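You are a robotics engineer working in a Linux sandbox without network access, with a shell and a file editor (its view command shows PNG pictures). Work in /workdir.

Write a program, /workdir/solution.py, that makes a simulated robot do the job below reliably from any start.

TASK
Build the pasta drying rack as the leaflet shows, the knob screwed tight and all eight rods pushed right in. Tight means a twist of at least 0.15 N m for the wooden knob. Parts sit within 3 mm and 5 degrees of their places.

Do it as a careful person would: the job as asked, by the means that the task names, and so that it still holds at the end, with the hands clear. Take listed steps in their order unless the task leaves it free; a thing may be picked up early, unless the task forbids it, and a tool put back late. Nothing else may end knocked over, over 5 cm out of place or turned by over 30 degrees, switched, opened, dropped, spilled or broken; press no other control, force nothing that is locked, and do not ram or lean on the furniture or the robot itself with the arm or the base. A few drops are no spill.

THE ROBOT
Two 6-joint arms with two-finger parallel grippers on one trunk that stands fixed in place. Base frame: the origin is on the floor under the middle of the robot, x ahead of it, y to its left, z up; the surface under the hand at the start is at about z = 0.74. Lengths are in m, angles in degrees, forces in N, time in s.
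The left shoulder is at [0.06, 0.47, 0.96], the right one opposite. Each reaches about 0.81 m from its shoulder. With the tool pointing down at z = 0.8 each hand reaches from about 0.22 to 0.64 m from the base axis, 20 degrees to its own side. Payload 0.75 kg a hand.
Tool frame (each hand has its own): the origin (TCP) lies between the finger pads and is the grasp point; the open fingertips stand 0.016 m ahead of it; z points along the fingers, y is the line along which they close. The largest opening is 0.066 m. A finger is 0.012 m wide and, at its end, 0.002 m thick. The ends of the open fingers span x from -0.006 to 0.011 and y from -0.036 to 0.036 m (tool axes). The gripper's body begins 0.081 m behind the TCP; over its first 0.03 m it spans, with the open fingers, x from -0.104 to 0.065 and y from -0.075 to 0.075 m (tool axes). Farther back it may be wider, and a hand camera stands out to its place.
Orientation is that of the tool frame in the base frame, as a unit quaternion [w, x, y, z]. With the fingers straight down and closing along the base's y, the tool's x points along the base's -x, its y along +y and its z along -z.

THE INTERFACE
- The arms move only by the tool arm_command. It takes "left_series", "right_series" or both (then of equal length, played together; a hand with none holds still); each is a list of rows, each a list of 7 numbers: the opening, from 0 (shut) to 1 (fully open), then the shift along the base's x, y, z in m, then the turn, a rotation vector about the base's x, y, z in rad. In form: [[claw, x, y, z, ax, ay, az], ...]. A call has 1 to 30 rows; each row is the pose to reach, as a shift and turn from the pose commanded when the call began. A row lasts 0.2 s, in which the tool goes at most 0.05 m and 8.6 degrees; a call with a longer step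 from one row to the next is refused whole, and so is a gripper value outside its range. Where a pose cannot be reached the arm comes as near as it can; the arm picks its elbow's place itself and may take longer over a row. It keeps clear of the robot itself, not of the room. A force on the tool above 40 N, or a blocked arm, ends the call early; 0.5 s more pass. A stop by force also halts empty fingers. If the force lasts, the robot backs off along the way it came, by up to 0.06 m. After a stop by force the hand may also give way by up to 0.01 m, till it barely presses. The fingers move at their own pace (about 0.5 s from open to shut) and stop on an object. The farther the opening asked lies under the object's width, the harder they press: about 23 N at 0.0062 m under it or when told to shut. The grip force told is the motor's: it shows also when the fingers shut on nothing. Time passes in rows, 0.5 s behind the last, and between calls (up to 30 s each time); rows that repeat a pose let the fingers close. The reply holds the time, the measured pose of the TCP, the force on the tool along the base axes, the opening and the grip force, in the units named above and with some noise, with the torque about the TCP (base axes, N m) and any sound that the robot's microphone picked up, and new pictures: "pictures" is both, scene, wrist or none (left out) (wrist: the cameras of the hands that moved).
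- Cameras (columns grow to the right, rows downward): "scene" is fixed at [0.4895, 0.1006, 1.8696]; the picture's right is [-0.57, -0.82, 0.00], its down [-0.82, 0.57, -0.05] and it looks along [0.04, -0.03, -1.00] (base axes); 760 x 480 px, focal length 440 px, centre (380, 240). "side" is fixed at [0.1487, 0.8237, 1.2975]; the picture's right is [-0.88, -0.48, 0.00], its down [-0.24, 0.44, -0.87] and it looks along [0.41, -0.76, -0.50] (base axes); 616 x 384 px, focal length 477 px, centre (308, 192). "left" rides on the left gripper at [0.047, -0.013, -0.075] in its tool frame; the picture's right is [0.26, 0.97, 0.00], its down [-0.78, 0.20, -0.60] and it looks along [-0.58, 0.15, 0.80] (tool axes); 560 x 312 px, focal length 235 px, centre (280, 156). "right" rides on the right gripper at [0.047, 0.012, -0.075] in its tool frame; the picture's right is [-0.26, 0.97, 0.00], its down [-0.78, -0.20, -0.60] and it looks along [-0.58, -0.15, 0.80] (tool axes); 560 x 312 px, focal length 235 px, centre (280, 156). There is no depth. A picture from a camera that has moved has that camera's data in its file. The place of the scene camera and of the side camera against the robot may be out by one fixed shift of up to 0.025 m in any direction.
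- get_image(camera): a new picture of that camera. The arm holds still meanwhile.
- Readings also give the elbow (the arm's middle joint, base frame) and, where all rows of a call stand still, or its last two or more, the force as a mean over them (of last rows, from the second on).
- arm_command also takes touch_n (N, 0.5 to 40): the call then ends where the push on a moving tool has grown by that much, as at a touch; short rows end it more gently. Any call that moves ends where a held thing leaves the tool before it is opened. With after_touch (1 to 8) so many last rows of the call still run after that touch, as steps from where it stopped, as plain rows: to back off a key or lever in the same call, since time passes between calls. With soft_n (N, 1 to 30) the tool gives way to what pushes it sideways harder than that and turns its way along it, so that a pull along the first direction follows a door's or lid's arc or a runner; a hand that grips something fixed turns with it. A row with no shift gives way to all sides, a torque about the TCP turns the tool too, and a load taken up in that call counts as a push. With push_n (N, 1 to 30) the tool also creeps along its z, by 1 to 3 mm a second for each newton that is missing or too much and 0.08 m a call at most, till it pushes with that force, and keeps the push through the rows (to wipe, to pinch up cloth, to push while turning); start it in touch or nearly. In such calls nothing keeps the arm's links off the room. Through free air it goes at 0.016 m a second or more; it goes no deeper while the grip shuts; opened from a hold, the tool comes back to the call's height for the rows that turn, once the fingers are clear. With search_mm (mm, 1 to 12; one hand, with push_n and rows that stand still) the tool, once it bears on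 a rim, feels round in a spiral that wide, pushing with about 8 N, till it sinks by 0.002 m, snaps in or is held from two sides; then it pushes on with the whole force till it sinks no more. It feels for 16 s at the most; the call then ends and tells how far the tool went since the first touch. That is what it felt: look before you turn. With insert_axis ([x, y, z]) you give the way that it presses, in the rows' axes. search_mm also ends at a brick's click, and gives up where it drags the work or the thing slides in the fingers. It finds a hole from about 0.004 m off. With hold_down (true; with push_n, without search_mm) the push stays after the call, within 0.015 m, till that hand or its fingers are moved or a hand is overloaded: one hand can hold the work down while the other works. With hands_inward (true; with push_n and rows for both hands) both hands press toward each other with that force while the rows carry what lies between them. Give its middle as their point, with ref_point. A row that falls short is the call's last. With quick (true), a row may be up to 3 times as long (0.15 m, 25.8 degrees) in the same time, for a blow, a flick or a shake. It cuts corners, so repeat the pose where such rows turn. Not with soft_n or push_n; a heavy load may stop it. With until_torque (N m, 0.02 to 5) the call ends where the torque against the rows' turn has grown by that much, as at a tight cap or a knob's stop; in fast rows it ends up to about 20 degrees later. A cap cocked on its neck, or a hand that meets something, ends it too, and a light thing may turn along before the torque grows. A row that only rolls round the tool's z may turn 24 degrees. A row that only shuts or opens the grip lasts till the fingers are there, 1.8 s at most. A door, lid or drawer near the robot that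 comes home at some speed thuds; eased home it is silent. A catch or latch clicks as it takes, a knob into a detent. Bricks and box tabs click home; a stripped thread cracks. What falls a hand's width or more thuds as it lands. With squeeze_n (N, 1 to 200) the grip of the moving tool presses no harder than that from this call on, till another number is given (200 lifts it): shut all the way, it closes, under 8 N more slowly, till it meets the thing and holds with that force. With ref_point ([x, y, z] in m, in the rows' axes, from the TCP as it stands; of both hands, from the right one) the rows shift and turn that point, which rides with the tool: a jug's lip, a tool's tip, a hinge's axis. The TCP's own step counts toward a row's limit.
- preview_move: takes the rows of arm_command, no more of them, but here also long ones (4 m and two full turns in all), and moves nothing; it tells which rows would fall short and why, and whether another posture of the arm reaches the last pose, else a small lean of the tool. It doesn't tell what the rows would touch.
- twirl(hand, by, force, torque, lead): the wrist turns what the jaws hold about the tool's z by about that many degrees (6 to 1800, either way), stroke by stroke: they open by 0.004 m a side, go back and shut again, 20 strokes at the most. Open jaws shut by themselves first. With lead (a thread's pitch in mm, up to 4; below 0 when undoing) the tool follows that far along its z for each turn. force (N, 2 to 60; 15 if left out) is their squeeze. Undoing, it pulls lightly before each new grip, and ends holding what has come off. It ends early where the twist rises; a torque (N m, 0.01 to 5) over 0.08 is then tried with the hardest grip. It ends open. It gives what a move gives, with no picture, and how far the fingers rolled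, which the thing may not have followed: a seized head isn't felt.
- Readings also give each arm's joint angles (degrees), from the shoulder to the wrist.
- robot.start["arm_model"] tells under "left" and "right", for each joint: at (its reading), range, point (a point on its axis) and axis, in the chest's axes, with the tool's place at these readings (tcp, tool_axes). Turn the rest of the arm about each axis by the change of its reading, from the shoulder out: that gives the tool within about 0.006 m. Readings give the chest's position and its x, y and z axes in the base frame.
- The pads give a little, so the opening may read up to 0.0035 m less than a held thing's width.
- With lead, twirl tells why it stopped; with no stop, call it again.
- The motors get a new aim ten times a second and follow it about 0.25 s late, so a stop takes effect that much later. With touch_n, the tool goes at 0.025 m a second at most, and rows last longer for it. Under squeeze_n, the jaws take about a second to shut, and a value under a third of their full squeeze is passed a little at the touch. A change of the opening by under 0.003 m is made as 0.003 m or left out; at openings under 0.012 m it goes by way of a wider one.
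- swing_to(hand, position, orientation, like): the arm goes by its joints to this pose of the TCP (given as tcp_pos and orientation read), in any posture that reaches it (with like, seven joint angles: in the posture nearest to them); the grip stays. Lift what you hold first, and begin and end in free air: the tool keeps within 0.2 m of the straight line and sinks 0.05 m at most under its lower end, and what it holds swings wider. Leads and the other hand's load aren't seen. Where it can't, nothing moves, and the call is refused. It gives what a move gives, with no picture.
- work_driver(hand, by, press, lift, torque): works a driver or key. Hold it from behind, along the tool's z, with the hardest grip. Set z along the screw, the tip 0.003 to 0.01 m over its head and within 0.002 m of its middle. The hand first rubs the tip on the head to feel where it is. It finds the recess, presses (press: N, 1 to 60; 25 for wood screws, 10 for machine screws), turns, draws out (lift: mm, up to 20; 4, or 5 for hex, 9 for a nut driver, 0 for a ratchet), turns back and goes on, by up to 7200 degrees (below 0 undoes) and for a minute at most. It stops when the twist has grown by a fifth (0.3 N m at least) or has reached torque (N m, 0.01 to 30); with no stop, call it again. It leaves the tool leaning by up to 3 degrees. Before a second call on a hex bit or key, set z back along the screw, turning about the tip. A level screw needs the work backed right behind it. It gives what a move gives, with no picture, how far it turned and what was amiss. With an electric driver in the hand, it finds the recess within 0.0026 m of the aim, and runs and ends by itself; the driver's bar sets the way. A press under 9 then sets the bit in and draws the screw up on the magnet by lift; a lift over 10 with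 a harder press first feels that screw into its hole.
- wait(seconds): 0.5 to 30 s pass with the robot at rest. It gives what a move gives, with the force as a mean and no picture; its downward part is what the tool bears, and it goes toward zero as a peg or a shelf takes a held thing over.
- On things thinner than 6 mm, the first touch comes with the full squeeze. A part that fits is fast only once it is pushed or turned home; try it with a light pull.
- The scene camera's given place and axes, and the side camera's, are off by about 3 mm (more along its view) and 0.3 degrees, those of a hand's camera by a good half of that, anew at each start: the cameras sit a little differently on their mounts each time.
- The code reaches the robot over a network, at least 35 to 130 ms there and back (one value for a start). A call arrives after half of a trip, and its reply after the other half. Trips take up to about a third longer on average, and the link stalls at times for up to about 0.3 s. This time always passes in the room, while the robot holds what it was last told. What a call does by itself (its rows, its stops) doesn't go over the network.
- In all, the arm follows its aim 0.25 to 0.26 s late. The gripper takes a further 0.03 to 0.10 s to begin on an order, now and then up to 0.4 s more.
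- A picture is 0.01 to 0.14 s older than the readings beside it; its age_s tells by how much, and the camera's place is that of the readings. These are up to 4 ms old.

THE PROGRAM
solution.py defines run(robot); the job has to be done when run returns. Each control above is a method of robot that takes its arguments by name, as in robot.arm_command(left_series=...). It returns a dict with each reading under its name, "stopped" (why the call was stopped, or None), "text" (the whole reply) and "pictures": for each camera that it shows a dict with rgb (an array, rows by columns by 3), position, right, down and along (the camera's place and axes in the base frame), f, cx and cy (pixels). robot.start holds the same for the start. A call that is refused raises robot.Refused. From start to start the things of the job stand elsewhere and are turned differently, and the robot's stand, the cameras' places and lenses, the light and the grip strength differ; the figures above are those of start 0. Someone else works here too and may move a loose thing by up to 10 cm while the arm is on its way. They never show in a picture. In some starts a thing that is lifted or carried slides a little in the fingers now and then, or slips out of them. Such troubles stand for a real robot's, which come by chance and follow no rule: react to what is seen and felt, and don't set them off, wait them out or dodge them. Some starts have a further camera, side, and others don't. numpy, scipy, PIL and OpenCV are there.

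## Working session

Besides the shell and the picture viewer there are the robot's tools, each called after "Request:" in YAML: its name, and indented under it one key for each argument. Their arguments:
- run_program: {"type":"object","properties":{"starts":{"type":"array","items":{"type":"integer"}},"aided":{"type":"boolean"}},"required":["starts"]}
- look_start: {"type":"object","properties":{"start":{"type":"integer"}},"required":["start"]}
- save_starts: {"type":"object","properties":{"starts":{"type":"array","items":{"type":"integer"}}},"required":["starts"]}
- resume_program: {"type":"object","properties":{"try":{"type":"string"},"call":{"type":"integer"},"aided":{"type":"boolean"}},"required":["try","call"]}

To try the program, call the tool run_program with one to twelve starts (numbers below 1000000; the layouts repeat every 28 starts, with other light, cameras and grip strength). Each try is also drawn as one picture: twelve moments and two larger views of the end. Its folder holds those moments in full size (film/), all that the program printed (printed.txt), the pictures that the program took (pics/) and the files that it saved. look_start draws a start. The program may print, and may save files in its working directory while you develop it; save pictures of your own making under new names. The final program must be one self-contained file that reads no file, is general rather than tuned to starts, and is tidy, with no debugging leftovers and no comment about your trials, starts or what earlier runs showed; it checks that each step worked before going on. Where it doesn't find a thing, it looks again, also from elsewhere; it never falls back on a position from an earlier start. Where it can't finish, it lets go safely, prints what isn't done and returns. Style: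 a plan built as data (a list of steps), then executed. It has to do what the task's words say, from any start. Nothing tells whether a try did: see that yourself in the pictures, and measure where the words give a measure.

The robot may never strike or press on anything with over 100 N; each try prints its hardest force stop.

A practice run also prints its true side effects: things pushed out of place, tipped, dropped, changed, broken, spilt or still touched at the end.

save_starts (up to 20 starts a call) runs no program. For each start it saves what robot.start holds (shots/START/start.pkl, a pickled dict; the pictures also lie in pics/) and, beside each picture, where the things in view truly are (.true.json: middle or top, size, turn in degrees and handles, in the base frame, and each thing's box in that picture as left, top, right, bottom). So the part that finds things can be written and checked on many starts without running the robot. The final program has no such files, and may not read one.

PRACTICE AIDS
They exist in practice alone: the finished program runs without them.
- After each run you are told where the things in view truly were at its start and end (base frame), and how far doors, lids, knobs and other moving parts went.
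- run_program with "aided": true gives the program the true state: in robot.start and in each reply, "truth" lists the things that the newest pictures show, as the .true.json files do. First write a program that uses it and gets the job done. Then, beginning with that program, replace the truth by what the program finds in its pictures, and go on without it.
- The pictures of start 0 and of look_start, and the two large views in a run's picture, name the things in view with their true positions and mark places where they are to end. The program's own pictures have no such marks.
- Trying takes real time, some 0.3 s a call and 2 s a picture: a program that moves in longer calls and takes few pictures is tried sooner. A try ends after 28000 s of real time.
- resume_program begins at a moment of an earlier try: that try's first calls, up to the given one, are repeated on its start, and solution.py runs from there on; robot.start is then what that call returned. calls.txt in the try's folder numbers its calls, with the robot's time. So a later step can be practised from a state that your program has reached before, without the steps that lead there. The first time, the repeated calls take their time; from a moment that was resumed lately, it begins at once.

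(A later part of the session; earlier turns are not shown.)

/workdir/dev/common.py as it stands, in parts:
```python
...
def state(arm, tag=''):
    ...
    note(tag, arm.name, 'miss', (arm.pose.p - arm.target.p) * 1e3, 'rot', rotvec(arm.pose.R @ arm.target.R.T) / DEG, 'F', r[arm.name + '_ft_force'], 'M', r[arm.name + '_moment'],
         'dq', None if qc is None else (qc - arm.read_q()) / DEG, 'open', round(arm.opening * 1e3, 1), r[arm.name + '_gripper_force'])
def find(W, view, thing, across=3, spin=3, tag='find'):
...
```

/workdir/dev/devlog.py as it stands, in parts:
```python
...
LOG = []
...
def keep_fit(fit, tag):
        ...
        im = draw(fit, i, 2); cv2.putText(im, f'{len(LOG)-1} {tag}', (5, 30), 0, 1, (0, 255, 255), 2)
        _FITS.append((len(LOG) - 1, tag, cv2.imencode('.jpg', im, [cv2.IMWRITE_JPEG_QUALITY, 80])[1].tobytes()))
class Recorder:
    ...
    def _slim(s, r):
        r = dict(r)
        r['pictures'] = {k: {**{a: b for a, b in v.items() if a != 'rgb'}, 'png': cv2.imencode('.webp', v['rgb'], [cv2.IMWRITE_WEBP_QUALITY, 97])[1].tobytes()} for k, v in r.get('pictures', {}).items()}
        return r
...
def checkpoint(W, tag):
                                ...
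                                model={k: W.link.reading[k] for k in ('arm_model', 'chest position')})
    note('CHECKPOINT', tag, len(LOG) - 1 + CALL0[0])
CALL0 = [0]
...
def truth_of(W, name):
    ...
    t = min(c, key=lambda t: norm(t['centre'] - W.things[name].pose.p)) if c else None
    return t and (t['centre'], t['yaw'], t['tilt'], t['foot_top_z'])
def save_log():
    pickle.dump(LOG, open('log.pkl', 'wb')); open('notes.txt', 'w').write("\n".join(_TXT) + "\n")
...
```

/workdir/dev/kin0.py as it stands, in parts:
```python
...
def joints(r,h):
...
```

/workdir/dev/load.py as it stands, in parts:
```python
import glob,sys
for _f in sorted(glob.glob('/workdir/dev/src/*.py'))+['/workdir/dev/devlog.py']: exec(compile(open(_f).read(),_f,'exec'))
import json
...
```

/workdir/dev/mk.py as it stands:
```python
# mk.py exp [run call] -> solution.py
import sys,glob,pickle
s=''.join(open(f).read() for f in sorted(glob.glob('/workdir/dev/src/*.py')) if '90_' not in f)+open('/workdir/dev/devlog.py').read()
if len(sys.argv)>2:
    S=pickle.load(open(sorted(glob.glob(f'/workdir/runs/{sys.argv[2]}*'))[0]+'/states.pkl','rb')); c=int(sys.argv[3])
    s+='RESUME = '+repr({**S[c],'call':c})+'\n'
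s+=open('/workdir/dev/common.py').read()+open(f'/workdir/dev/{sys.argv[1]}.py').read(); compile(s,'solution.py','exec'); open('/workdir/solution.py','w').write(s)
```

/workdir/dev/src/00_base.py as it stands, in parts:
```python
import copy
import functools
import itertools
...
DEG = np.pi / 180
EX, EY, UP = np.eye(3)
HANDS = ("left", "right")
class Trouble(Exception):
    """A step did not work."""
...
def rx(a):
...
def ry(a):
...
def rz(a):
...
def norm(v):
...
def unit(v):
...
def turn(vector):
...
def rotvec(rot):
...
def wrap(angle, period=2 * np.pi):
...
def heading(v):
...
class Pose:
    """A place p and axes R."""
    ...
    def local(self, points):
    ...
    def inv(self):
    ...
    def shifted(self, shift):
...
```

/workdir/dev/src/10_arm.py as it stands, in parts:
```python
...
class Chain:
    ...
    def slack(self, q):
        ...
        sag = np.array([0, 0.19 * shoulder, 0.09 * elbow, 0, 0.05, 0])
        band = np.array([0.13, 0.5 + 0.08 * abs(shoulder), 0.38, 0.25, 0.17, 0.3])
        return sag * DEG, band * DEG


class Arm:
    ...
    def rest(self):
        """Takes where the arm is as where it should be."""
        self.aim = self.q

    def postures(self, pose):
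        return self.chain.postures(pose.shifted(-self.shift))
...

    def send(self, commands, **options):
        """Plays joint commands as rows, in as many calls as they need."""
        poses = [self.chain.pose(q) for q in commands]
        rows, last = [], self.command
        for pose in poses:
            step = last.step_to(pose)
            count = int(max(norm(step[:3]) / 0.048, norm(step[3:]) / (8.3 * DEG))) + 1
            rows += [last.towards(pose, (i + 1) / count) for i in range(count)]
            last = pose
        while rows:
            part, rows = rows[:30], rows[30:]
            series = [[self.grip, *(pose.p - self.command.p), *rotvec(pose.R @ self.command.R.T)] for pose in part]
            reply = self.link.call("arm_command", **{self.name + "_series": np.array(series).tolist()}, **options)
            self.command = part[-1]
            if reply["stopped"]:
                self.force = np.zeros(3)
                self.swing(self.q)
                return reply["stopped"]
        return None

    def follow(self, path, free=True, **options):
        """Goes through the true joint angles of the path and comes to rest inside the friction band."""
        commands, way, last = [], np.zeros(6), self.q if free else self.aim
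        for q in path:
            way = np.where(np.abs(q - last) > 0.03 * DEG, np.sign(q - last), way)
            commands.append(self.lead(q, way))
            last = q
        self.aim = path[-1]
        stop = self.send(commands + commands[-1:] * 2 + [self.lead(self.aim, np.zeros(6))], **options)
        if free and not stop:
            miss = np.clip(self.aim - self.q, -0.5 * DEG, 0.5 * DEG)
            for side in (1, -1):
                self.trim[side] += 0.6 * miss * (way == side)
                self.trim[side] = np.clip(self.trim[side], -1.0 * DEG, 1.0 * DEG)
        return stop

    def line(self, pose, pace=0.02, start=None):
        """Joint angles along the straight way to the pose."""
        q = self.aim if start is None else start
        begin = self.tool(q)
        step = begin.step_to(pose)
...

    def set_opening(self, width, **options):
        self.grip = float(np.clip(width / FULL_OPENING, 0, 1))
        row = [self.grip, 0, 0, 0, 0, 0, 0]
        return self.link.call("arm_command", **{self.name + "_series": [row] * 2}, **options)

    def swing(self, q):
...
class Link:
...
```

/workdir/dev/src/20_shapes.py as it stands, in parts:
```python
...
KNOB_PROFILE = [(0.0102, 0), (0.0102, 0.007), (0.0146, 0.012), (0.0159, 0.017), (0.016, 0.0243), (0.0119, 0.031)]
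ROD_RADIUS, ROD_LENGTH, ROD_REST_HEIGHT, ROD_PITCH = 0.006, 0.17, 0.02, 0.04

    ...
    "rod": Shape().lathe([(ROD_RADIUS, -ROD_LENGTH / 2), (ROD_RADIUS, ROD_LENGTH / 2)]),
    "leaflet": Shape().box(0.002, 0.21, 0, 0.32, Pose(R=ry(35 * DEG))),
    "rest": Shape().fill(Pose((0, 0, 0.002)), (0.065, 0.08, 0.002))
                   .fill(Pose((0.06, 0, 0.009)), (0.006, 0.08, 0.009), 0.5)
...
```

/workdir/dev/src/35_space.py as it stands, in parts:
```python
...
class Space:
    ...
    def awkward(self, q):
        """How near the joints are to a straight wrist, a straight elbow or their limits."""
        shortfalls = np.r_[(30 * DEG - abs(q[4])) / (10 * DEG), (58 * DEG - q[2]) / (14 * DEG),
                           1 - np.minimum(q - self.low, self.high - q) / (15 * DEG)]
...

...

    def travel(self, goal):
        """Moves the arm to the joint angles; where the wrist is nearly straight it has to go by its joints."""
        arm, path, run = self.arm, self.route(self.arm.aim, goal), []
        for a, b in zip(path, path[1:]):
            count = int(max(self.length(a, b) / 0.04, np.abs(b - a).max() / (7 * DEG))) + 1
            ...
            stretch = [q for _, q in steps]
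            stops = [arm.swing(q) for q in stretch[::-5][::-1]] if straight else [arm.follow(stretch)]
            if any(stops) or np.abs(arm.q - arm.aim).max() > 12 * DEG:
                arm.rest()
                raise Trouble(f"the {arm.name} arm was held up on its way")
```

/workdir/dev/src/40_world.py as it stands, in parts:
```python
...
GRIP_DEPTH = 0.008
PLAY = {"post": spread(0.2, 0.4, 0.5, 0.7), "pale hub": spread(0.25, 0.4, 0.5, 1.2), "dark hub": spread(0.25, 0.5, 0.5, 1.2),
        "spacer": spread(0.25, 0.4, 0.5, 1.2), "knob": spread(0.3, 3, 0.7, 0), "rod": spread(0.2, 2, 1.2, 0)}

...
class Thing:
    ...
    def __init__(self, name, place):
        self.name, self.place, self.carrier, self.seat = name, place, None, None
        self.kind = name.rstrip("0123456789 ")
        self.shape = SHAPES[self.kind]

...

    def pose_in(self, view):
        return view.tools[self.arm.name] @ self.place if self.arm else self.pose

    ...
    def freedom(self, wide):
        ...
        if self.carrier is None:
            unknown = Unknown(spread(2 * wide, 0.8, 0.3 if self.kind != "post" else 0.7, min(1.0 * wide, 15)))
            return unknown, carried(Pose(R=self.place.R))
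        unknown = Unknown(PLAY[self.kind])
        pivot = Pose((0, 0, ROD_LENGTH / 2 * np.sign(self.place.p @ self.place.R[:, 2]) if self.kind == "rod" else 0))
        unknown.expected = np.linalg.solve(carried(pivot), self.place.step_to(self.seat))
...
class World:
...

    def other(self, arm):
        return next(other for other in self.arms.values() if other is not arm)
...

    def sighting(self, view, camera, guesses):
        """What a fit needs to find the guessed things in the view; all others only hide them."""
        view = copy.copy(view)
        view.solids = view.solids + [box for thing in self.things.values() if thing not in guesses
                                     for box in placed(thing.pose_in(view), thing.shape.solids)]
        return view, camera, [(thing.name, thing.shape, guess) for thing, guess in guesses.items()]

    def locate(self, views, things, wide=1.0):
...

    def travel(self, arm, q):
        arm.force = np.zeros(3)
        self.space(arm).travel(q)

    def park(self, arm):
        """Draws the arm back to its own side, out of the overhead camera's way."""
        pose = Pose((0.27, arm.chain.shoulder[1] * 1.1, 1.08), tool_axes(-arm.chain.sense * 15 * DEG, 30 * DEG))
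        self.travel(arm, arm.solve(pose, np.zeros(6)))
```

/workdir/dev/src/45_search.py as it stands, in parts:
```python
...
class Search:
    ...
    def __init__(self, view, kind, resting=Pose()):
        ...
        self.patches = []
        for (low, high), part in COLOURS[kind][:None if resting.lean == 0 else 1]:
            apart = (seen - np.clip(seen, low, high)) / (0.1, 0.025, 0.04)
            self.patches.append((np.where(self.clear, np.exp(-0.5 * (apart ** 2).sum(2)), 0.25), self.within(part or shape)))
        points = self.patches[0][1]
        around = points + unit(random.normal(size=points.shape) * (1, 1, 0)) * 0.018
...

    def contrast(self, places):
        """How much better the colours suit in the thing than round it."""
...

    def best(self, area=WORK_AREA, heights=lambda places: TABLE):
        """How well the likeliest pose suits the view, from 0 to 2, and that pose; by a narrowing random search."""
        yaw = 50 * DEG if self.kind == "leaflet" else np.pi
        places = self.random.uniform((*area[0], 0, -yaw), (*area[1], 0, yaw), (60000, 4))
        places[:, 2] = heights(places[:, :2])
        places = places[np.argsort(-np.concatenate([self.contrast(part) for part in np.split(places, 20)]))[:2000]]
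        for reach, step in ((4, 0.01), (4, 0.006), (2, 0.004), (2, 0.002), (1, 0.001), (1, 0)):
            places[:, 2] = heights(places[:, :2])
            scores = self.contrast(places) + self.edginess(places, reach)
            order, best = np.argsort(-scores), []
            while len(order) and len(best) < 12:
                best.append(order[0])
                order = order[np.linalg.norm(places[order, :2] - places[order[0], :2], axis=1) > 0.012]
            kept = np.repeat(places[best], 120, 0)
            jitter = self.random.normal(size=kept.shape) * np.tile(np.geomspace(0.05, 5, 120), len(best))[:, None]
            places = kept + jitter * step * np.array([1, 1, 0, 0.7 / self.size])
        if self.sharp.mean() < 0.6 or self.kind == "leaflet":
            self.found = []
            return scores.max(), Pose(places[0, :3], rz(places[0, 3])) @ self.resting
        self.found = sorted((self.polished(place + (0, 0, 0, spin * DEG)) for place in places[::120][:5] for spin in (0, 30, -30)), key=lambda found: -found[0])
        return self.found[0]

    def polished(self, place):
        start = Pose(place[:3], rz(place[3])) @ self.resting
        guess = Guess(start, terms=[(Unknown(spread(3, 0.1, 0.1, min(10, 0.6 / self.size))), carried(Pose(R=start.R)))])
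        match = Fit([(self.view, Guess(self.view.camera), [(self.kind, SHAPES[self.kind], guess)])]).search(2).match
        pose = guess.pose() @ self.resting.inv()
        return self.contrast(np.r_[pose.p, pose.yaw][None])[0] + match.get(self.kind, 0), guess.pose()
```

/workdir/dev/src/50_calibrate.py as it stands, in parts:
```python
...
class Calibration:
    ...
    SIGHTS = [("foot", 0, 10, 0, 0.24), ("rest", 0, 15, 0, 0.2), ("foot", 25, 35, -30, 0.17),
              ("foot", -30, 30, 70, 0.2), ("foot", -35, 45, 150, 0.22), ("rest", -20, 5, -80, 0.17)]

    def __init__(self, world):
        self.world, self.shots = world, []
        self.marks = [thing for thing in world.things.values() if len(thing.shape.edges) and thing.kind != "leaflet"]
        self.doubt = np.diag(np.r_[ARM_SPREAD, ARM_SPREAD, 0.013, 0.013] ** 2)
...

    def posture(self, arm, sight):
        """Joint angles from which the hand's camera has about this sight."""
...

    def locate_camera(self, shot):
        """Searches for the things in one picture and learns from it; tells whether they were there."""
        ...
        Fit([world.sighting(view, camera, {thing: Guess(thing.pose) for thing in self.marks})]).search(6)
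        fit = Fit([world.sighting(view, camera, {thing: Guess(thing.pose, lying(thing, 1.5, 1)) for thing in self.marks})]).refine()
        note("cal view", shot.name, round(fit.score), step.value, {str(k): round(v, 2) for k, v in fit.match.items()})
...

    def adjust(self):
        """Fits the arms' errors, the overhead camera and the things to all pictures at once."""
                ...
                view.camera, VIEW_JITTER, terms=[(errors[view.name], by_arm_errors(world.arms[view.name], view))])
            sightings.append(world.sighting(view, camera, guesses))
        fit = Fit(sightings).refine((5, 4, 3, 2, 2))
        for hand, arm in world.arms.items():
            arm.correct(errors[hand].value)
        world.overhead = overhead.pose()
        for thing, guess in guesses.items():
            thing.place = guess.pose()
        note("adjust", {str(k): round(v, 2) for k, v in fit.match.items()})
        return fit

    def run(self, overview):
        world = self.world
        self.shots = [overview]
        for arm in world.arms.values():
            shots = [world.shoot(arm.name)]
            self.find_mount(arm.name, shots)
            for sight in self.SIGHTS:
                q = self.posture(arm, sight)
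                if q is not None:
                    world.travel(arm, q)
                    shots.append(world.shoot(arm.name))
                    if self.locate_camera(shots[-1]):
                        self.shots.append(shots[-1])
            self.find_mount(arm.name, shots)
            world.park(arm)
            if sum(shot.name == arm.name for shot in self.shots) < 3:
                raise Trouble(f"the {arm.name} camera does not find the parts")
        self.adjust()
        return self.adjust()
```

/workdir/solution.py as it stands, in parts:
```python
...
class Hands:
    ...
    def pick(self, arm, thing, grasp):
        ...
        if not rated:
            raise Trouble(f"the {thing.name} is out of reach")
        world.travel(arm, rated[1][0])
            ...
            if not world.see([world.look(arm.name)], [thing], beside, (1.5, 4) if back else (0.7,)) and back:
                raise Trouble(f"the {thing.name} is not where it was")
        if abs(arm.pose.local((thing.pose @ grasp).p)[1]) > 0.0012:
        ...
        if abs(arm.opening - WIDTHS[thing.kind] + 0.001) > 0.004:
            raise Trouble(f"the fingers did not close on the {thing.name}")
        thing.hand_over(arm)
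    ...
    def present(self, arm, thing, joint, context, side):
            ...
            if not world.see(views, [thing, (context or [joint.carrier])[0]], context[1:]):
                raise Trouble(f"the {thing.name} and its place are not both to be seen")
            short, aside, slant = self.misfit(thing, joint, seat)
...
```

```bash
cd /workdir/dev; cp -r src src_ctx4; python3 - <<'E'
p='src/10_arm.py'; s=open(p).read()
s=s.replace("band = np.array([0.13, 0.5 + 0.08 * abs(shoulder), 0.38, 0.25, 0.17, 0.3])","band = np.array([0.17, 0.6 + 0.08 * abs(shoulder), 0.45, 0.42, 0.25, 0.35])")
i=s.index("    def send("); j=s.index("    def set_opening(")
s=s[:i]+'''    def send(self, commands, **options):
        """Plays joint commands as rows, in as many calls as they need; tells whether a torque ended them."""
        rows, last = [], self.command
        for pose in map(self.chain.pose, commands):
            step = last.step_to(pose)
            rolling = norm(step[:3]) < 1e-6 and norm(step[3:5]) < 1e-6
            count = int(max(norm(step[:3]) / 0.048, norm(step[3:]) / ((23 if rolling else 8.3) * DEG))) + 1
            rows += [last.towards(pose, (i + 1) / count) for i in range(count)]
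            last = pose
        while rows:
            part, rows = rows[:30], rows[30:]
            series = [[self.grip, *(pose.p - self.command.p), *rotvec(pose.R @ self.command.R.T)] for pose in part]
            stop = self.link.call("arm_command", **{self.name + "_series": np.array(series).tolist()}, **options)["stopped"]
            self.command = part[-1]
            if stop:
                self.rest()
                if "torque" in stop and options:
                    return True
                raise Trouble(f"the {self.name} arm was {stop}")
        return False

    def follow(self, path, free=True):
        """Goes through the true joint angles of the path and comes to rest inside the friction band."""
        commands, way, last = [], np.zeros(6), self.q if free else self.aim
        turned = last
        for q in path:
            ahead = np.where(np.abs(q - last) > 0.03 * DEG, np.sign(q - last), way)
            turned, way, last = np.where(ahead == way, turned, last), ahead, q
            commands.append(self.lead(q, way))
        self.aim = path[-1]
        self.send(commands + commands[-1:] * 2 + [self.lead(self.aim, np.zeros(6))])
        servo_log(self, path, way, turned, free)
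        miss = np.clip(self.aim - self.q, -0.5 * DEG, 0.5 * DEG) * free * (np.abs(self.aim - turned) > 0.7 * DEG)
        for side in (1, -1):
            self.trim[side] = np.clip(self.trim[side] + 0.4 * miss * (way == side), -0.7 * DEG, 0.7 * DEG)

    def line(self, pose, pace):
        """Joint angles along the straight way to the pose."""
        begin, path = self.target, [self.aim]
        step = begin.step_to(pose)
        count = int(max(norm(step[:3]) / pace, norm(step[3:]) / (pace * 5))) + 1
        for i in range(count):
            path.append(self.solve(begin.towards(pose, (i + 1) / count), path[-1]))
        if np.abs(np.diff(path, axis=0)).max() > 45 * DEG:
            raise Trouble(f"the {self.name} arm cannot go straight there")
        return path[1:]

    def glide(self, pose, pace=0.01):
        self.force = np.zeros(3)
        self.follow(self.line(pose, pace))

    def press(self, pose, force=(0, 0, 0), pace=0.003):
        """Glides while in touch with something, leaning on it with the force."""
        self.force = np.array(force, float)
        self.follow(self.line(pose, pace), free=False)

    def settle(self, pose, within, way=None, point=(0, 0, 0), tries=4):
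        """Comes to the pose along the way, with a new run-up while the tool's point ends too far to the side."""
        run_up = -0.015 * pose.R[:, 2] if way is None else 0.008 * UP - 0.015 * way
        way = pose.R[:, 2] if way is None else way
        for attempt in range(tries):
            if attempt or norm(self.target.p - pose.p) < 0.008:
                self.glide(pose.shifted(run_up))
            self.glide(pose, 0.005)
            miss = self.pose(point) - pose(point)
            if norm(np.cross(miss, way)) < within and abs(miss @ way) < 2.5 * within:
                break
        note("settle", attempt, miss * 1e3)

    def roll(self, angle, pace, **options):
        """Turns the last joint alone to the angle; tells whether a torque ended the turn."""
        way = np.r_[np.zeros(5), np.sign(angle - self.aim[5])]
        angles = np.linspace(self.aim[5], angle, int(abs(angle - self.aim[5]) / pace) + 2)[1:]
        path = [np.r_[self.aim[:5], each] for each in angles]
        self.aim = path[-1]
        return self.send([self.lead(q, way) for q in path], **options)

'''+s[j:]
s=s.replace('''        """Takes where the arm is as where it should be."""
        self.aim = self.q
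''','''        """Takes where the arm is as where it should be."""
        self.force = np.zeros(3)
        self.swing(self.q)
''')
s=s.replace('''    def set_opening(self, width, **options):
        self.grip = float(np.clip(width / FULL_OPENING, 0, 1))
        row = [self.grip, 0, 0, 0, 0, 0, 0]
        return self.link.call("arm_command", **{self.name + "_series": [row] * 2}, **options)
''','''    def set_opening(self, width):
        self.grip = float(np.clip(width / FULL_OPENING, 0, 1))
        if self.link.call("arm_command", **{self.name + "_series": [[self.grip, 0, 0, 0, 0, 0, 0]] * 2})["stopped"]:
            self.rest()
''')
open(p,'w').write(s)

p='src/35_space.py'; s=open(p).read()
s=s.replace('''            stops = [arm.swing(q) for q in stretch[::-5][::-1]] if straight else [arm.follow(stretch)]
            if any(stops) or np.abs(arm.q - arm.aim).max() > 12 * DEG:
''','''            stopped = any(arm.swing(q) for q in stretch[::-5][::-1]) if straight else arm.follow(stretch)
            if stopped or np.abs(arm.q - arm.aim).max() > 12 * DEG:
''')
open(p,'w').write(s)

p='src/20_shapes.py'; s=open(p).read()
s=s.replace('''Shape().box(0.002, 0.21, 0, 0.32, Pose(R=ry(35 * DEG))),''','''Shape().box(0.002, 0.21, 0, 0.32, Pose(R=ry(35 * DEG)))
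                      .fill(Pose(R=ry(35 * DEG)) @ Pose((0.025, 0, 0.16)), (0.035, 0.218, 0.17), 0.05),''')
s=s.replace("ROD_RADIUS, ROD_LENGTH, ROD_REST_HEIGHT, ROD_PITCH = 0.006, 0.17, 0.02, 0.04","ROD_RADIUS, ROD_LENGTH, ROD_DEPTH, ROD_REST_HEIGHT, ROD_PITCH = 0.006, 0.17, 0.018, 0.02, 0.04")
open(p,'w').write(s)

p='src/45_search.py'; s=open(p).read()
s=s.replace('''            self.patches.append((np.where(self.clear, np.exp(-0.5 * (apart ** 2).sum(2)), 0.25), self.within(part or shape)))
''','''            likeness = np.where(self.clear, np.exp(-0.5 * (apart ** 2).sum(2)), 0.25)
            self.patches.append((cv2.dilate(likeness, None) if self.patches else likeness, self.within(part or shape)))
''')
i=s.index("    def best(")
s=s[:i]+'''    def best(self, area=WORK_AREA, heights=lambda places: TABLE):
        """How well the likeliest pose suits the view, from 0 to 2, and that pose; by a narrowing random search."""
        yaw = 50 * DEG if self.kind == "leaflet" else np.pi
        count = int(np.clip(60000 * np.prod(area[1] - area[0]), 3000, 60000))
        places = self.random.uniform((*area[0], 0, -yaw), (*area[1], 0, yaw), (count, 4))
        places[:, 2] = heights(places[:, :2])
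        scores = np.concatenate([self.contrast(part) for part in np.array_split(places, 20)])
        places = places[np.argsort(-scores)[:count // 30]]
        for reach, step in ((4, 0.01), (4, 0.006), (2, 0.004), (2, 0.002), (1, 0.001), (1, 0)):
            places[:, :2] = np.clip(places[:, :2], *area)
            places[:, 2] = heights(places[:, :2])
            scores = self.contrast(places) + self.edginess(places, reach)
            order, best = np.argsort(-scores), []
            while len(order) and len(best) < 12:
                best.append(order[0])
                order = order[np.linalg.norm(places[order, :2] - places[order[0], :2], axis=1) > 0.012]
            leaders = places[best]
            jitter = self.random.normal(size=(120, len(best), 4)) * np.geomspace(0.05, 5, 120)[:, None, None]
            places = (leaders + jitter * step * np.array([1, 1, 0, 0.7 / self.size])).reshape(-1, 4)
        if self.sharp.mean() < 0.6 or self.kind == "leaflet":
            return scores.max(), Pose(leaders[0, :3], rz(leaders[0, 3])) @ self.resting
        return max((self.polished(place + (0, 0, 0, spin * DEG)) for place in leaders[scores[best] > 0.7 * scores.max()][:5]
                    for spin in (0, 30, -30)), key=lambda found: found[0])

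    def polished(self, place):
        start = Pose(place[:3], rz(place[3])) @ self.resting
        guess = Guess(start, terms=[(Unknown(spread(3, 0.1, 0.1, min(10, 0.6 / self.size))), carried(Pose(R=start.R)))])
        match = Fit([(self.view, Guess(self.view.camera), [(self.kind, SHAPES[self.kind], guess)])]).search(2).match
        pose = guess.pose() @ self.resting.inv()
        return self.contrast(np.r_[pose.p, pose.yaw][None])[0] + match.get(self.kind, 0), guess.pose()
'''
open(p,'w').write(s)

p='src/40_world.py'; s=open(p).read()
s=s.replace('''        self.name, self.place, self.carrier, self.seat = name, place, None, None
''','''        self.name, self.place, self.carrier, self.seat = name, place, None, None
        self.missing = self.tumbled = False
''')
s=s.replace('''    def pose_in(self, view):''','''    def rests_on(self, other):
        return self is other or isinstance(self.carrier, Thing) and self.carrier.rests_on(other)

    def pose_in(self, view):''')
s=s.replace('''            unknown = Unknown(spread(2 * wide, 0.8, 0.3 if self.kind != "post" else 0.7, min(1.0 * wide, 15)))
            return unknown, carried(Pose(R=self.place.R))
        unknown = Unknown(PLAY[self.kind])
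''','''            height, tip = (2 * wide, 1.5 * wide) if self.tumbled else (0.8, 0.7 if self.kind == "post" else 0.3)
            spin = min(wide * max(1.0, 0.05 / self.shape.bulk[0][1].max()), 15)
            return Unknown(spread(2 * wide, height, tip, spin)), carried(Pose(R=self.place.R))
        unknown = Unknown(PLAY[self.kind] * ((1, 1, 1, wide, wide, 1) if self.kind == "post" else (1, 1, wide, 1, 1, 1)))
''')
s=s.replace('''"post": spread(0.2, 0.4, 0.5, 0.7)''','''"post": spread(0.2, 0.4, 0.7, 1.0)''')
s=s.replace('''"knob": spread(0.3, 3, 0.7, 0)''','''"knob": spread(0.5, 2, 2, 0)''')
s=s.replace('''    def sighting(self, view, camera, guesses):
        """What a fit needs to find the guessed things in the view; all others only hide them."""
        view = copy.copy(view)
        view.solids = view.solids + [box for thing in self.things.values() if thing not in guesses
                                     for box in placed(thing.pose_in(view), thing.shape.solids)]
        return view, camera, [(thing.name, thing.shape, guess) for thing, guess in guesses.items()]
''','''    def screened(self, view, sought):
        """The view in which all things but the sought ones only hide what is behind them."""
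        view = copy.copy(view)
        view.solids = view.solids + [box for thing in self.things.values() if thing not in sought and not thing.missing
                                     for box in placed(thing.pose_in(view), thing.shape.solids)]
        return view

    def sighting(self, view, camera, guesses):
        return self.screened(view, guesses), camera, [(thing.name, thing.shape, guess) for thing, guess in guesses.items()]
''')
s=s.replace('''    def other(self, arm):''','''    def all(self, kind):
        return [thing for thing in self.things.values() if thing.kind == kind]

    def nearest_arm(self, point):
        return min(self.arms.values(), key=lambda arm: norm(arm.chain.shoulder - point))

    def other(self, arm):''')
i=s.index("    def travel(self, arm, q):")
s=s[:i]+'''    def travel(self, arm, q):
        """Moves the arm to the joint angles, and the other arm out of its way first."""
        if self.space(arm).gap(q) < min(0.02, self.space(arm, other_at=[]).gap(q)):
            self.park(self.other(arm))
        try:
            path = self.space(arm).route(arm.aim, q)
        except Trouble:
            self.park(self.other(arm))
            path = self.space(arm).route(arm.aim, q, 0.012)
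        self.space(arm).travel(path)

    def park(self, arm):
        """Draws the arm back to its own side, out of the overhead camera's way."""
        pose = Pose((0.27, arm.chain.shoulder[1] * 1.1, 1.08), tool_axes(-arm.chain.sense * 15 * DEG, 30 * DEG))
        q, space = arm.solve(pose, np.zeros(6)), self.space(arm)
        if np.abs(q - arm.aim).max() > 6 * DEG:
            space.travel(space.route(arm.aim, q))

    def sight(self, arm, point, azimuth, tilt, roll, distance):
        """Takes a picture with the hand's camera from about this direction, or None where the arm has no room."""
        space, side = self.space(arm), arm.chain.sense
        for farther, steeper in itertools.product((0, 0.04, 0.08), (0, 12, 24, 36)):
            R = tool_axes(heading(point - arm.chain.shoulder) + side * azimuth * DEG, (tilt + steeper) * DEG, side * roll * DEG)
            for q in arm.postures(Pose(point - R @ (-0.04, 0, distance + farther), R)):
                if space.allows(q) and q[4] > 20 * DEG and space.gap(q) > 0.05:
                    self.travel(arm, q)
                    return self.shoot(arm.name)
        return None
'''
open(p,'w').write(s)
p='src/35_space.py'; s=open(p).read()
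s=s.replace('''    def travel(self, goal):
        """Moves the arm to the joint angles; where the wrist is nearly straight it has to go by its joints."""
        arm, path, run = self.arm, self.route(self.arm.aim, goal), []
''','''    def travel(self, path):
        """Moves the arm along a route; where the wrist is nearly straight it has to go by its joints."""
        arm, run = self.arm, []
        arm.force = np.zeros(3)
''')
open(p,'w').write(s)

p='src/50_calibrate.py'; s=open(p).read()
i=s.index("    def posture("); j=s.index("    def locate_camera(")
s=s[:i]+s[j:]
s=s.replace('''if len(thing.shape.edges) and thing.kind != "leaflet"]''','''if thing.kind not in ("leaflet", "rest") and not thing.missing]''')
s=s.replace('''lying(thing, 1.5, 1)) for thing in self.marks})]).refine()''','''lying(thing, 3, 2)) for thing in self.marks})])
        fit.refine((6, 4, 3, 2))''')
s=s.replace('''            sightings.append(world.sighting(view, camera, guesses))
        fit = Fit(sightings).refine((5, 4, 3, 2, 2))
''','''            shown = {thing: guess for thing, guess in guesses.items() if view.name in HANDS or thing.kind != "rod"}
            sightings.append(world.sighting(view, camera, shown))
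        fit = Fit(sightings).refine(reaches)
''').replace("def adjust(self):","def adjust(self, reaches):")
s=s.replace('''        world.overhead = overhead.pose()
        for thing, guess in guesses.items():
            thing.place = guess.pose()
''','''        before, world.overhead = world.overhead, overhead.pose()
        for thing in world.things.values():
            ray = world.overhead.R @ before.local(thing.pose.p)
            seen = Pose(world.overhead.p + ray * (thing.pose.p[2] - world.overhead.p[2]) / ray[2], thing.pose.R)
            thing.place = guesses[thing].pose() if thing in guesses else seen
''')
i=s.index("    def run(self")
s=s[:i]+'''    def run(self, overview):
        world = self.world
        self.shots = [overview]
        for arm in world.arms.values():
            shots = [world.shoot(arm.name)]
            self.find_mount(arm.name, shots)
            for kind, *direction in self.SIGHTS:
                if sum(shot.name == arm.name for shot in self.shots) < 6:
                    point = min((thing.pose.p for thing in world.all(kind)), key=lambda p: norm(p - arm.chain.shoulder))
                    shot = world.sight(arm, point, *direction)
                    shots += [shot] if shot else []
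                    self.shots += [shot] if shot and self.locate_camera(shot) else []
            self.find_mount(arm.name, shots)
            world.park(arm)
            if sum(shot.name == arm.name for shot in self.shots) < 3:
                raise Trouble(f"the {arm.name} camera does not find the parts")
            self.adjust((8, 6, 4, 3, 2))
        self.adjust((4, 3, 2, 2))
'''
s=s.replace('''("rest", -20, 5, -80, 0.17)]''','''("rest", -20, 5, -80, 0.17),
              ("rest", 30, 30, 40, 0.2), ("rest", 0, 40, 150, 0.22), ("foot", 0, 20, -60, 0.28)]''')
s=s.replace('''        note("adjust", {str(k): round(v, 2) for k, v in fit.match.items()})
        return fit
''','''        note("adjust", {str(k): round(v, 2) for k, v in fit.match.items()}, {h: ((a.zero / DEG).round(2).tolist(), (a.shift * 1e3).round(1).tolist()) for h, a in world.arms.items()}, np.sqrt(np.mean([c.own.value ** 2 for v, c, b in fit.sightings[1:]], 0)) / spread(1, 1, 1, 1))
''')
open(p,'w').write(s)
E
cat > src/55_lookout.py <<'E'


# ---------------------------------------------------------------- finding things, and finding them again

FOUND = 1.05
ON_ITS_SIDE = {"pale hub": HUB_HALF, "dark hub": HUB_HALF, "spacer": SPACER_HALF, "knob": 0.0155,
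               "post": POST_HALF, "rod": ROD_RADIUS}


def restings(kind):
    """The ways in which a thing can lie on a level top."""
    lying = [Pose((0, 0, ON_ITS_SIDE[kind]), ry(np.pi / 2))] if kind in ON_ITS_SIDE else []
    return lying if kind in ("post", "rod") else [Pose()] + lying


def square(point, half):
    return np.clip([point[:2] - half, point[:2] + half], *WORK_AREA)


class Lookout:
    """Keeps track of the things that lie loose on the table."""

    def __init__(self, world):
        self.world = world

    def survey(self):
        world = self.world
        world.things = {}
        for arm in world.arms.values():
            arm.rest()
            world.park(arm)
        overview = world.shoot("scene")
        groups = [(kind, {kind: Pose()}) for kind in ("leaflet", "foot")]
        groups += [("rods on rest", {f"rest {i + 1}": Pose(), **{f"rod {4 * i + j + 1}": ON_REST[j] for j in range(4)}})
                   for i in range(2)]
        groups += [(kind, {kind: Pose()}) for kind in ("spacer", "dark hub", "knob", "pale hub")]
        groups += [("post in holder", {"holder": Pose(), "post": IN_HOLDER})]
        for kind, members in groups:
            quality, pose = Search(world.screened(world.view(overview), ()), kind).best()
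            note("survey", kind, round(quality, 2), pose.p, round(pose.yaw / DEG))
            for name, offset in members.items():
                world.things[name] = Thing(name, pose @ offset)
                world.things[name].missing = quality < FOUND and kind != "leaflet"
        Calibration(world).run(overview)
        for kind, members in groups:
            things = [world.things[name] for name in members]
            if things[0].missing:
                pose = self.hunt(things, kind, [Pose()])
                for thing, offset in zip(things, members.values()):
                    thing.place, thing.missing = pose @ offset, False

    def heights(self, places):
        """The height of what a thing would lie on at each of the places."""
        heights, points = np.full(len(places), TABLE), np.c_[places, np.full(len(places), TABLE)]
        for kind, half, top in (("rest", (0.065, 0.08), ROD_REST_HEIGHT - ROD_RADIUS), ("foot", FOOT_HALF, FOOT_HEIGHT)):
            for thing in self.world.all(kind):
                heights[np.all(np.abs(thing.pose.local(points)[:, :2]) < half, 1) & (not thing.missing)] = TABLE + top
        return heights

    def search(self, view, things, kind, ways, area=WORK_AREA):
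        """How well the likeliest pose of the missing things suits the view, and that pose."""
        view = self.world.screened(view, [other for other in self.world.things.values()
                                          if other.kind == "rest" or any(map(other.rests_on, things))])
        found = [Search(view, kind, resting).best(area, self.heights) for resting in ways]
        note("search", view.name, kind, [(round(q, 2), pose.p.round(3).tolist()) for q, pose in found])
        return max(found, key=lambda each: each[0])

    def hunt(self, things, kind, ways):
        """Searches from above, then with the hands' cameras from all over the table."""
        world, last = self.world, things[0].pose.p
        for arm in world.arms.values():
            world.park(arm)
        quality, pose = self.search(world.look("scene"), things, kind, ways)
        spots = [np.array([x, y, TABLE]) for x in (0.4, 0.7) for y in (-0.42, -0.14, 0.14, 0.42)]
        for spot in [pose.p, last * (1, 1, 0) + TABLE * UP] + sorted(spots, key=lambda spot: norm(spot - last)):
            arm = world.nearest_arm(spot)
            arm = world.other(arm) if world.held(arm) else arm
            shot = quality < FOUND and world.sight(arm, spot, 0, 15, 0, 0.22)
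            if shot:
                quality, pose = self.search(world.view(shot), things, kind, ways, square(spot, 0.22))
        if quality < FOUND:
            raise Trouble(f"the {kind} is nowhere to be seen")
        return pose

    def retrieve(self, thing):
        """Finds a thing that was moved or has fallen."""
        world = self.world
        if thing.kind == "post" and not thing.tumbled:
            holder = world.things["holder"]
            holder.missing = thing.tumbled = True
            holder.place = self.hunt([holder, thing], "post in holder", [Pose()])
            thing.place, holder.missing, thing.tumbled = holder.place @ IN_HOLDER, False, False
        else:
            pose = self.hunt([thing], thing.kind, restings(thing.kind))
            quarters = np.round((thing.pose.yaw - pose.yaw) / (np.pi / 2)) if thing.kind == "foot" else 0
            thing.place, thing.tumbled = pose @ Pose(R=rz(quarters * np.pi / 2)), thing.kind != "foot"
        thing.missing = False

    def review(self):
        """Looks from above whether the loose parts are still where they were, and finds those that are not."""
        world = self.world
        view = world.look("scene")
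        for thing in world.things.values():
            if thing.carrier is None and thing.kind in COLOURS and thing.kind not in ("leaflet", "rod"):
                standing = thing.kind == "post" and not thing.tumbled
                things = [world.things["holder"], thing] if standing else [thing]
                pose = things[0].pose
                screened = world.screened(view, [other for other in world.things.values() if any(map(other.rests_on, things))])
                search = Search(screened, "post in holder" if standing else thing.kind, Pose(R=pose.R) if thing.tumbled else Pose())
                if not thing.missing and search.shown(pose.p) > 0.9:
                    quality = search.best(square(pose.p, 0.012), lambda places: pose.p[2])[0]
                    note("review", thing.name, round(quality, 2))
                    thing.missing = quality < 0.8
        for thing in world.things.values():
            if thing.missing and thing.kind != "holder":
                self.retrieve(thing)
E
python3 - <<'E'
p='/workdir/dev/src/45_search.py'; s=open(p).read()
s=s.replace('''    def contrast(self, places):''','''    def shown(self, point):
        """The share of the thing that nothing hides when it is at the point."""
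        return self.clear[self.cells(self.pixels(self.patches[0][1], np.r_[point, 0][None]))].mean()

    def contrast(self, places):''')
s=s.replace("[:None if resting.lean == 0 else 1]","[:None if resting.lean < 0.3 else 1]")
open(p,'w').write(s)
E
```

```text
(no output)
```

```bash
cd /workdir/dev; python3 - <<'E'
p='src/55_lookout.py'; s=open(p).read()
i=s.index("    def search(self"); j=s.index("    def review(self")
s=s[:i]+'''    def search(self, view, things, ways, area=WORK_AREA):
        """How well the likeliest of the ways (kind, resting) suits the view, its pose and its kind."""
        view = self.world.screened(view, [other for other in self.world.things.values()
                                          if other.kind == "rest" or any(map(other.rests_on, things))])
        found = [(*Search(view, kind, resting).best(area, self.heights), kind) for kind, resting in ways]
        note("search", view.name, [(kind, round(q, 2), pose.p.round(3).tolist()) for q, pose, kind in found])
        return max(found, key=lambda each: each[0])

    def hunt(self, things, ways):
        """Searches from above, then with the hands' cameras from all over the table."""
        world, last = self.world, things[0].pose.p * (1, 1, 0) + TABLE * UP
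        for arm in world.arms.values():
            world.park(arm)
        quality, pose, kind = self.search(world.look("scene"), things, ways)
        spots = [np.array([x, y, TABLE]) for x in (0.4, 0.7) for y in (-0.42, -0.14, 0.14, 0.42)]
        for spot in [pose.p, last] + sorted(spots, key=lambda spot: norm(spot - last)):
            arm = world.nearest_arm(spot)
            shot = quality < FOUND and world.sight(world.other(arm) if world.held(arm) else arm, spot, 0, 15, 0, 0.22)
            if shot:
                quality, pose, kind = self.search(world.view(shot), things, ways, square(spot, 0.22))
        if quality < FOUND:
            raise Trouble(f"the {things[0].name} is nowhere to be seen")
        return pose, kind

    def retrieve(self, thing):
        """Finds a thing that was moved or has fallen."""
        things, ways = [thing], [(thing.kind, resting) for resting in restings(thing.kind)]
        if thing.kind == "post":
            things, ways = things + self.world.all("holder"), ways + [("post in holder", Pose())]
        pose, kind = self.hunt(things, ways)
        if kind == "post in holder":
            things[1].place, pose = pose, pose @ IN_HOLDER
        if kind == "foot":
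            pose = pose @ Pose(R=rz(thing.pose.yaw - pose.yaw - wrap(thing.pose.yaw - pose.yaw, np.pi / 2)))
        thing.place, thing.missing, thing.tumbled = pose, False, kind not in ("foot", "post in holder")

'''+s[j:]
s=s.replace("pose = self.hunt(things, kind, [Pose()])","pose, _ = self.hunt(things, [(kind, Pose())])")
s=s.replace('''            if thing.missing and thing.kind != "holder":''','''            if thing.missing:''')
open(p,'w').write(s)
E
cat > src/60_hands.py <<'E'


# ---------------------------------------------------------------- choosing grasps and postures

WIDTHS = {"post": 2 * POST_HALF, "pale hub": 2 * HUB_HALF, "dark hub": 2 * HUB_HALF, "spacer": 2 * SPACER_HALF,
          "knob": 0.032, "rod": 2 * ROD_RADIUS}
GRIP_POINTS = {"post": (0.08, 0.115, 0.148), "pale hub": (HUB_HEIGHT / 2,), "dark hub": (HUB_HEIGHT / 2,),
               "spacer": (SPACER_HEIGHT / 2,), "knob": (0.021,), "rod": (-0.025, 0.0, 0.025)}
STAND_OFF = 0.055


def open_for(thing):
    return min(FULL_OPENING, WIDTHS[thing.kind] + (0.02 if thing.kind == "rod" else 0.035))


def backed(tool, distance):
    return tool.shifted(-distance * tool.R[:, 2])


def grasps(thing):
    """Poses of the tool, in the thing's axes, that close the fingers level on it."""
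    pose, axis = thing.pose, thing.pose.R[:, 2]
    if thing.kind not in ("rod", "knob"):
        across = [side * pose.R[:, i] for side in (1, -1) for i in (0, 1) if abs(pose.R[2, i]) < 0.5]
    elif abs(axis[2]) > 0.9:
        across = [rz(angle * DEG)[:, 0] for angle in range(0, 360, 30)]
    else:
        across = [side * unit(np.cross(UP, axis)) for side in (1, -1)]
    for y, height, tilt in itertools.product(across, GRIP_POINTS[thing.kind], np.arange(-90, 91, 10) * DEG):
        z = unit(np.cross(y, UP)) * np.sin(tilt) - UP * np.cos(tilt)
        z = unit(z - y * (y @ z))
        tool = backed(Pose(pose((0, 0, height)), np.c_[np.cross(y, z), y, z]), GRIP_DEPTH)
        floor = TABLE + (0.0075 if thing.kind == "rod" and pose.p[2] > TABLE + 0.013 else 0.0035)
        lowest = tool([(x, 0, 0.02) for x in (-0.006, 0.006)] + [(x, 0, 0.008) for x in (-0.012, 0.012)])[:, 2].min()
        yield pose.inv() @ tool.shifted(max(0, floor - lowest) * UP)


def pick_tools(thing, grasp):
    """The tool's poses before, at and after the pick."""
    tool = thing.pose @ grasp
    return [backed(tool, STAND_OFF), tool] + [tool.shifted(0.05 * UP)] * (thing.carrier is None)


class Joint:
    """Where a thing goes: its possible seats on a carrier, the mouth, the way in and how far it goes."""

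    def __init__(self, carrier, seats, mouth, way, depth, tilt=None, witnesses=()):
        self.carrier, self.seats, self.depth, self.tilt = carrier, seats, depth, tilt
        self.mouth, self.way = np.array(mouth, float), np.array(way, float)
        self.witnesses = list(witnesses) or [carrier]
        self.level = abs(self.inward[2]) < 0.5

    @property
    def inward(self):
        return self.carrier.pose.R @ self.way

    def tool(self, seat, grasp, short=0.0):
        """The tool's pose when the thing is that far short of its seat."""
        return (self.carrier.pose @ seat @ grasp).shifted(-short * self.inward)

    def tools(self, seat, grasp):
        home = self.tool(seat, grasp)
        return [self.tool(seat, grasp, self.depth + 0.024), home, backed(home, 0.04)]

    def tip(self, seat):
        """The point of the thing that goes in first, in its own axes."""
        return seat.local(self.mouth + self.depth * self.way)

    def misfit(self, thing, seat):
        """How far the thing is short of its seat, how far its tip is off to the side, and its slant."""
        wanted = self.carrier.pose @ seat
        miss = thing.pose(self.tip(seat)) - wanted(self.tip(seat))
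        slant = rotvec(thing.pose.R @ wanted.R.T)
        if thing.kind in ("rod", "knob"):
            slant = np.cross(thing.pose.R[:, 2], wanted.R[:, 2])
        return -miss @ self.inward, norm(np.cross(miss, self.inward)), norm(slant)

    def dislike(self, tool):
        """How badly the hand's own camera sees the joint."""
        if self.level:
            x, _, z = tool.local(self.carrier.pose(self.mouth) - self.depth * self.inward * -1)
            return min(3.0, ((np.arctan2(0.047 - x, z + 0.075) - 45 * DEG) / (20 * DEG)) ** 2)
        return 0.0 if self.tilt is None else ((np.arctan2(-tool.R[2, 0], -tool.R[2, 2]) - self.tilt) / (25 * DEG)) ** 2

    def bad_side(self, direction):
        """How badly the joint is seen from the direction."""
        return ((np.arcsin(-direction @ self.inward) - 20 * DEG) / (22 * DEG)) ** 2


class Planner:
    """Chooses how to hold things and from where to watch; 'whim' varies the choice after a mishap."""

    def __init__(self, world):
        self.world, self.whim, self.random = world, 0.0, np.random.default_rng(2)

    def chance(self):
        return self.whim * self.random.random()

    def seat(self, space, joint, grasp, limit=40.0, least=0.0015):
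        """The cheapest (cost, seat, joint angles) for a thing held like this; or None."""
        best = None
        for seat in joint.seats:
            tools = joint.tools(seat, grasp)
            dislike = joint.dislike(tools[1]) + self.chance()
            rated = dislike < limit and space.rate(tools, least, limit - dislike)
            if rated:
                limit = rated[0] + dislike
                best = limit, seat, rated[1]
        return best

    def grasp(self, thing, joint, arms, limit=25.0):
        """The cheapest (cost, arm, grasp) that suits the pick and, if one is given, the joint; or None."""
        best = None
        for arm in arms:
            space = self.world.space(arm, [thing], open_for(thing), other_at=[])
            picks = [(space.rate(pick_tools(thing, grasp), limit=limit), grasp) for grasp in grasps(thing)]
            picks = [(rated[0] + self.chance(), grasp) for rated, grasp in picks if rated]
            for cost, grasp in sorted(picks, key=lambda pick: pick[0]):
                seated = cost < limit and (self.seat(space, joint, grasp, limit - cost) if joint else [0.0])
                if seated:
                    limit = cost + seated[0]
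                    best = limit, arm, grasp
        return best

    def vantage(self, watcher, joint, shown, other_at):
        """Joint angles from which the watcher's camera sees the (shape, pose) pairs round the joint; or None."""
        world, point, other = self.world, joint.carrier.pose(joint.mouth), self.world.other(watcher)
        space = world.space(watcher, opening=FULL_OPENING, other_at=other_at)
        solids = arm_boxes(other, other_at[0], other.opening) + [
            box for thing in world.things.values() if not thing.arm for box in placed(thing.pose, thing.shape.solids)]
        mount, choices = world.mounts[watcher.name], []
        for azimuth, tilt, roll, distance in itertools.product(range(-90, 91, 18), range(0, 61, 15), (0, 50, -50),
                                                               (0.06, 0.1, 0.15, 0.21)):
            R = tool_axes(heading(point - watcher.chain.shoulder) + azimuth * DEG, tilt * DEG, roll * DEG)
            tool = Pose(point - R @ (0.01 - 0.45 * distance, 0, distance), R)
            cost = joint.bad_side(unit(tool(mount.p) - point)) + (distance / 0.12) ** 2 + (roll / 100) ** 2
            choices.append((cost + self.chance(), tool))
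        best, limit = None, 30.0
        for cost, tool in sorted(choices, key=lambda choice: choice[0]):
            rated = cost < limit and space.rate([tool], 0.02, limit - cost)
            if rated:
                eye = tool(mount.p)
                for shape, pose in shown:
                    points = pose(shape.outline(pose.local(eye), 0.02)[0])
                    points = points[np.linalg.norm(points - point, axis=1) < 0.06]
                    cost += 6 * (hidden(eye, points, solids).mean() if len(points) else 1)
                if cost + rated[0] < limit:
                    best, limit = rated[1][0], cost + rated[0]
        note("vantage", watcher.name, round(limit, 1))
        return best

    def free_places(self, thing, near, shunned=()):
        """Places on the table with room round them for the thing, the nearest to the point first."""
        world, resting = self.world, restings(thing.kind)[0]
        boxes = stacked(list(shunned) + FURNITURE[1:] + [box for other in world.things.values() if other is not thing
                                                         and not other.arm for box in placed(other.pose, other.shape.bulk)])
        low, high = sorted(rest.pose.p[1] for rest in world.all("rest"))
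        places = [Pose((x, y, TABLE), rz(self.random.uniform(-np.pi, np.pi))) @ resting
                  for x in np.arange(0.28, 0.66, 0.025) for y in np.arange(low - 0.15, high + 0.15, 0.025)]
        rooms = [gaps_between(stacked(placed(place, thing.shape.bulk)), boxes).min() for place in places]
        return sorted((place for place, room in zip(places, rooms) if room > 0.055), key=lambda place: norm(place.p - near))
E
cat > src/65_join.py <<'E'


# ---------------------------------------------------------------- taking things and putting them together

ALIGNED = 0.0008
SEATED = 0.0016


class Hands:
    """Picking, putting down and joining, each under the cameras' eyes."""

    def __init__(self, world):
        self.world, self.planner = world, Planner(world)

    def holds(self, arm, thing):
        return abs(arm.opening - WIDTHS[thing.kind] + 0.001) < 0.004

    def take(self, arm, thing, grasp):
        """Closes the fingers on the thing."""
        world = self.world
        arm.set_opening(open_for(thing))
        if not world.space(arm, [thing]).rate(pick_tools(thing, grasp), 0):
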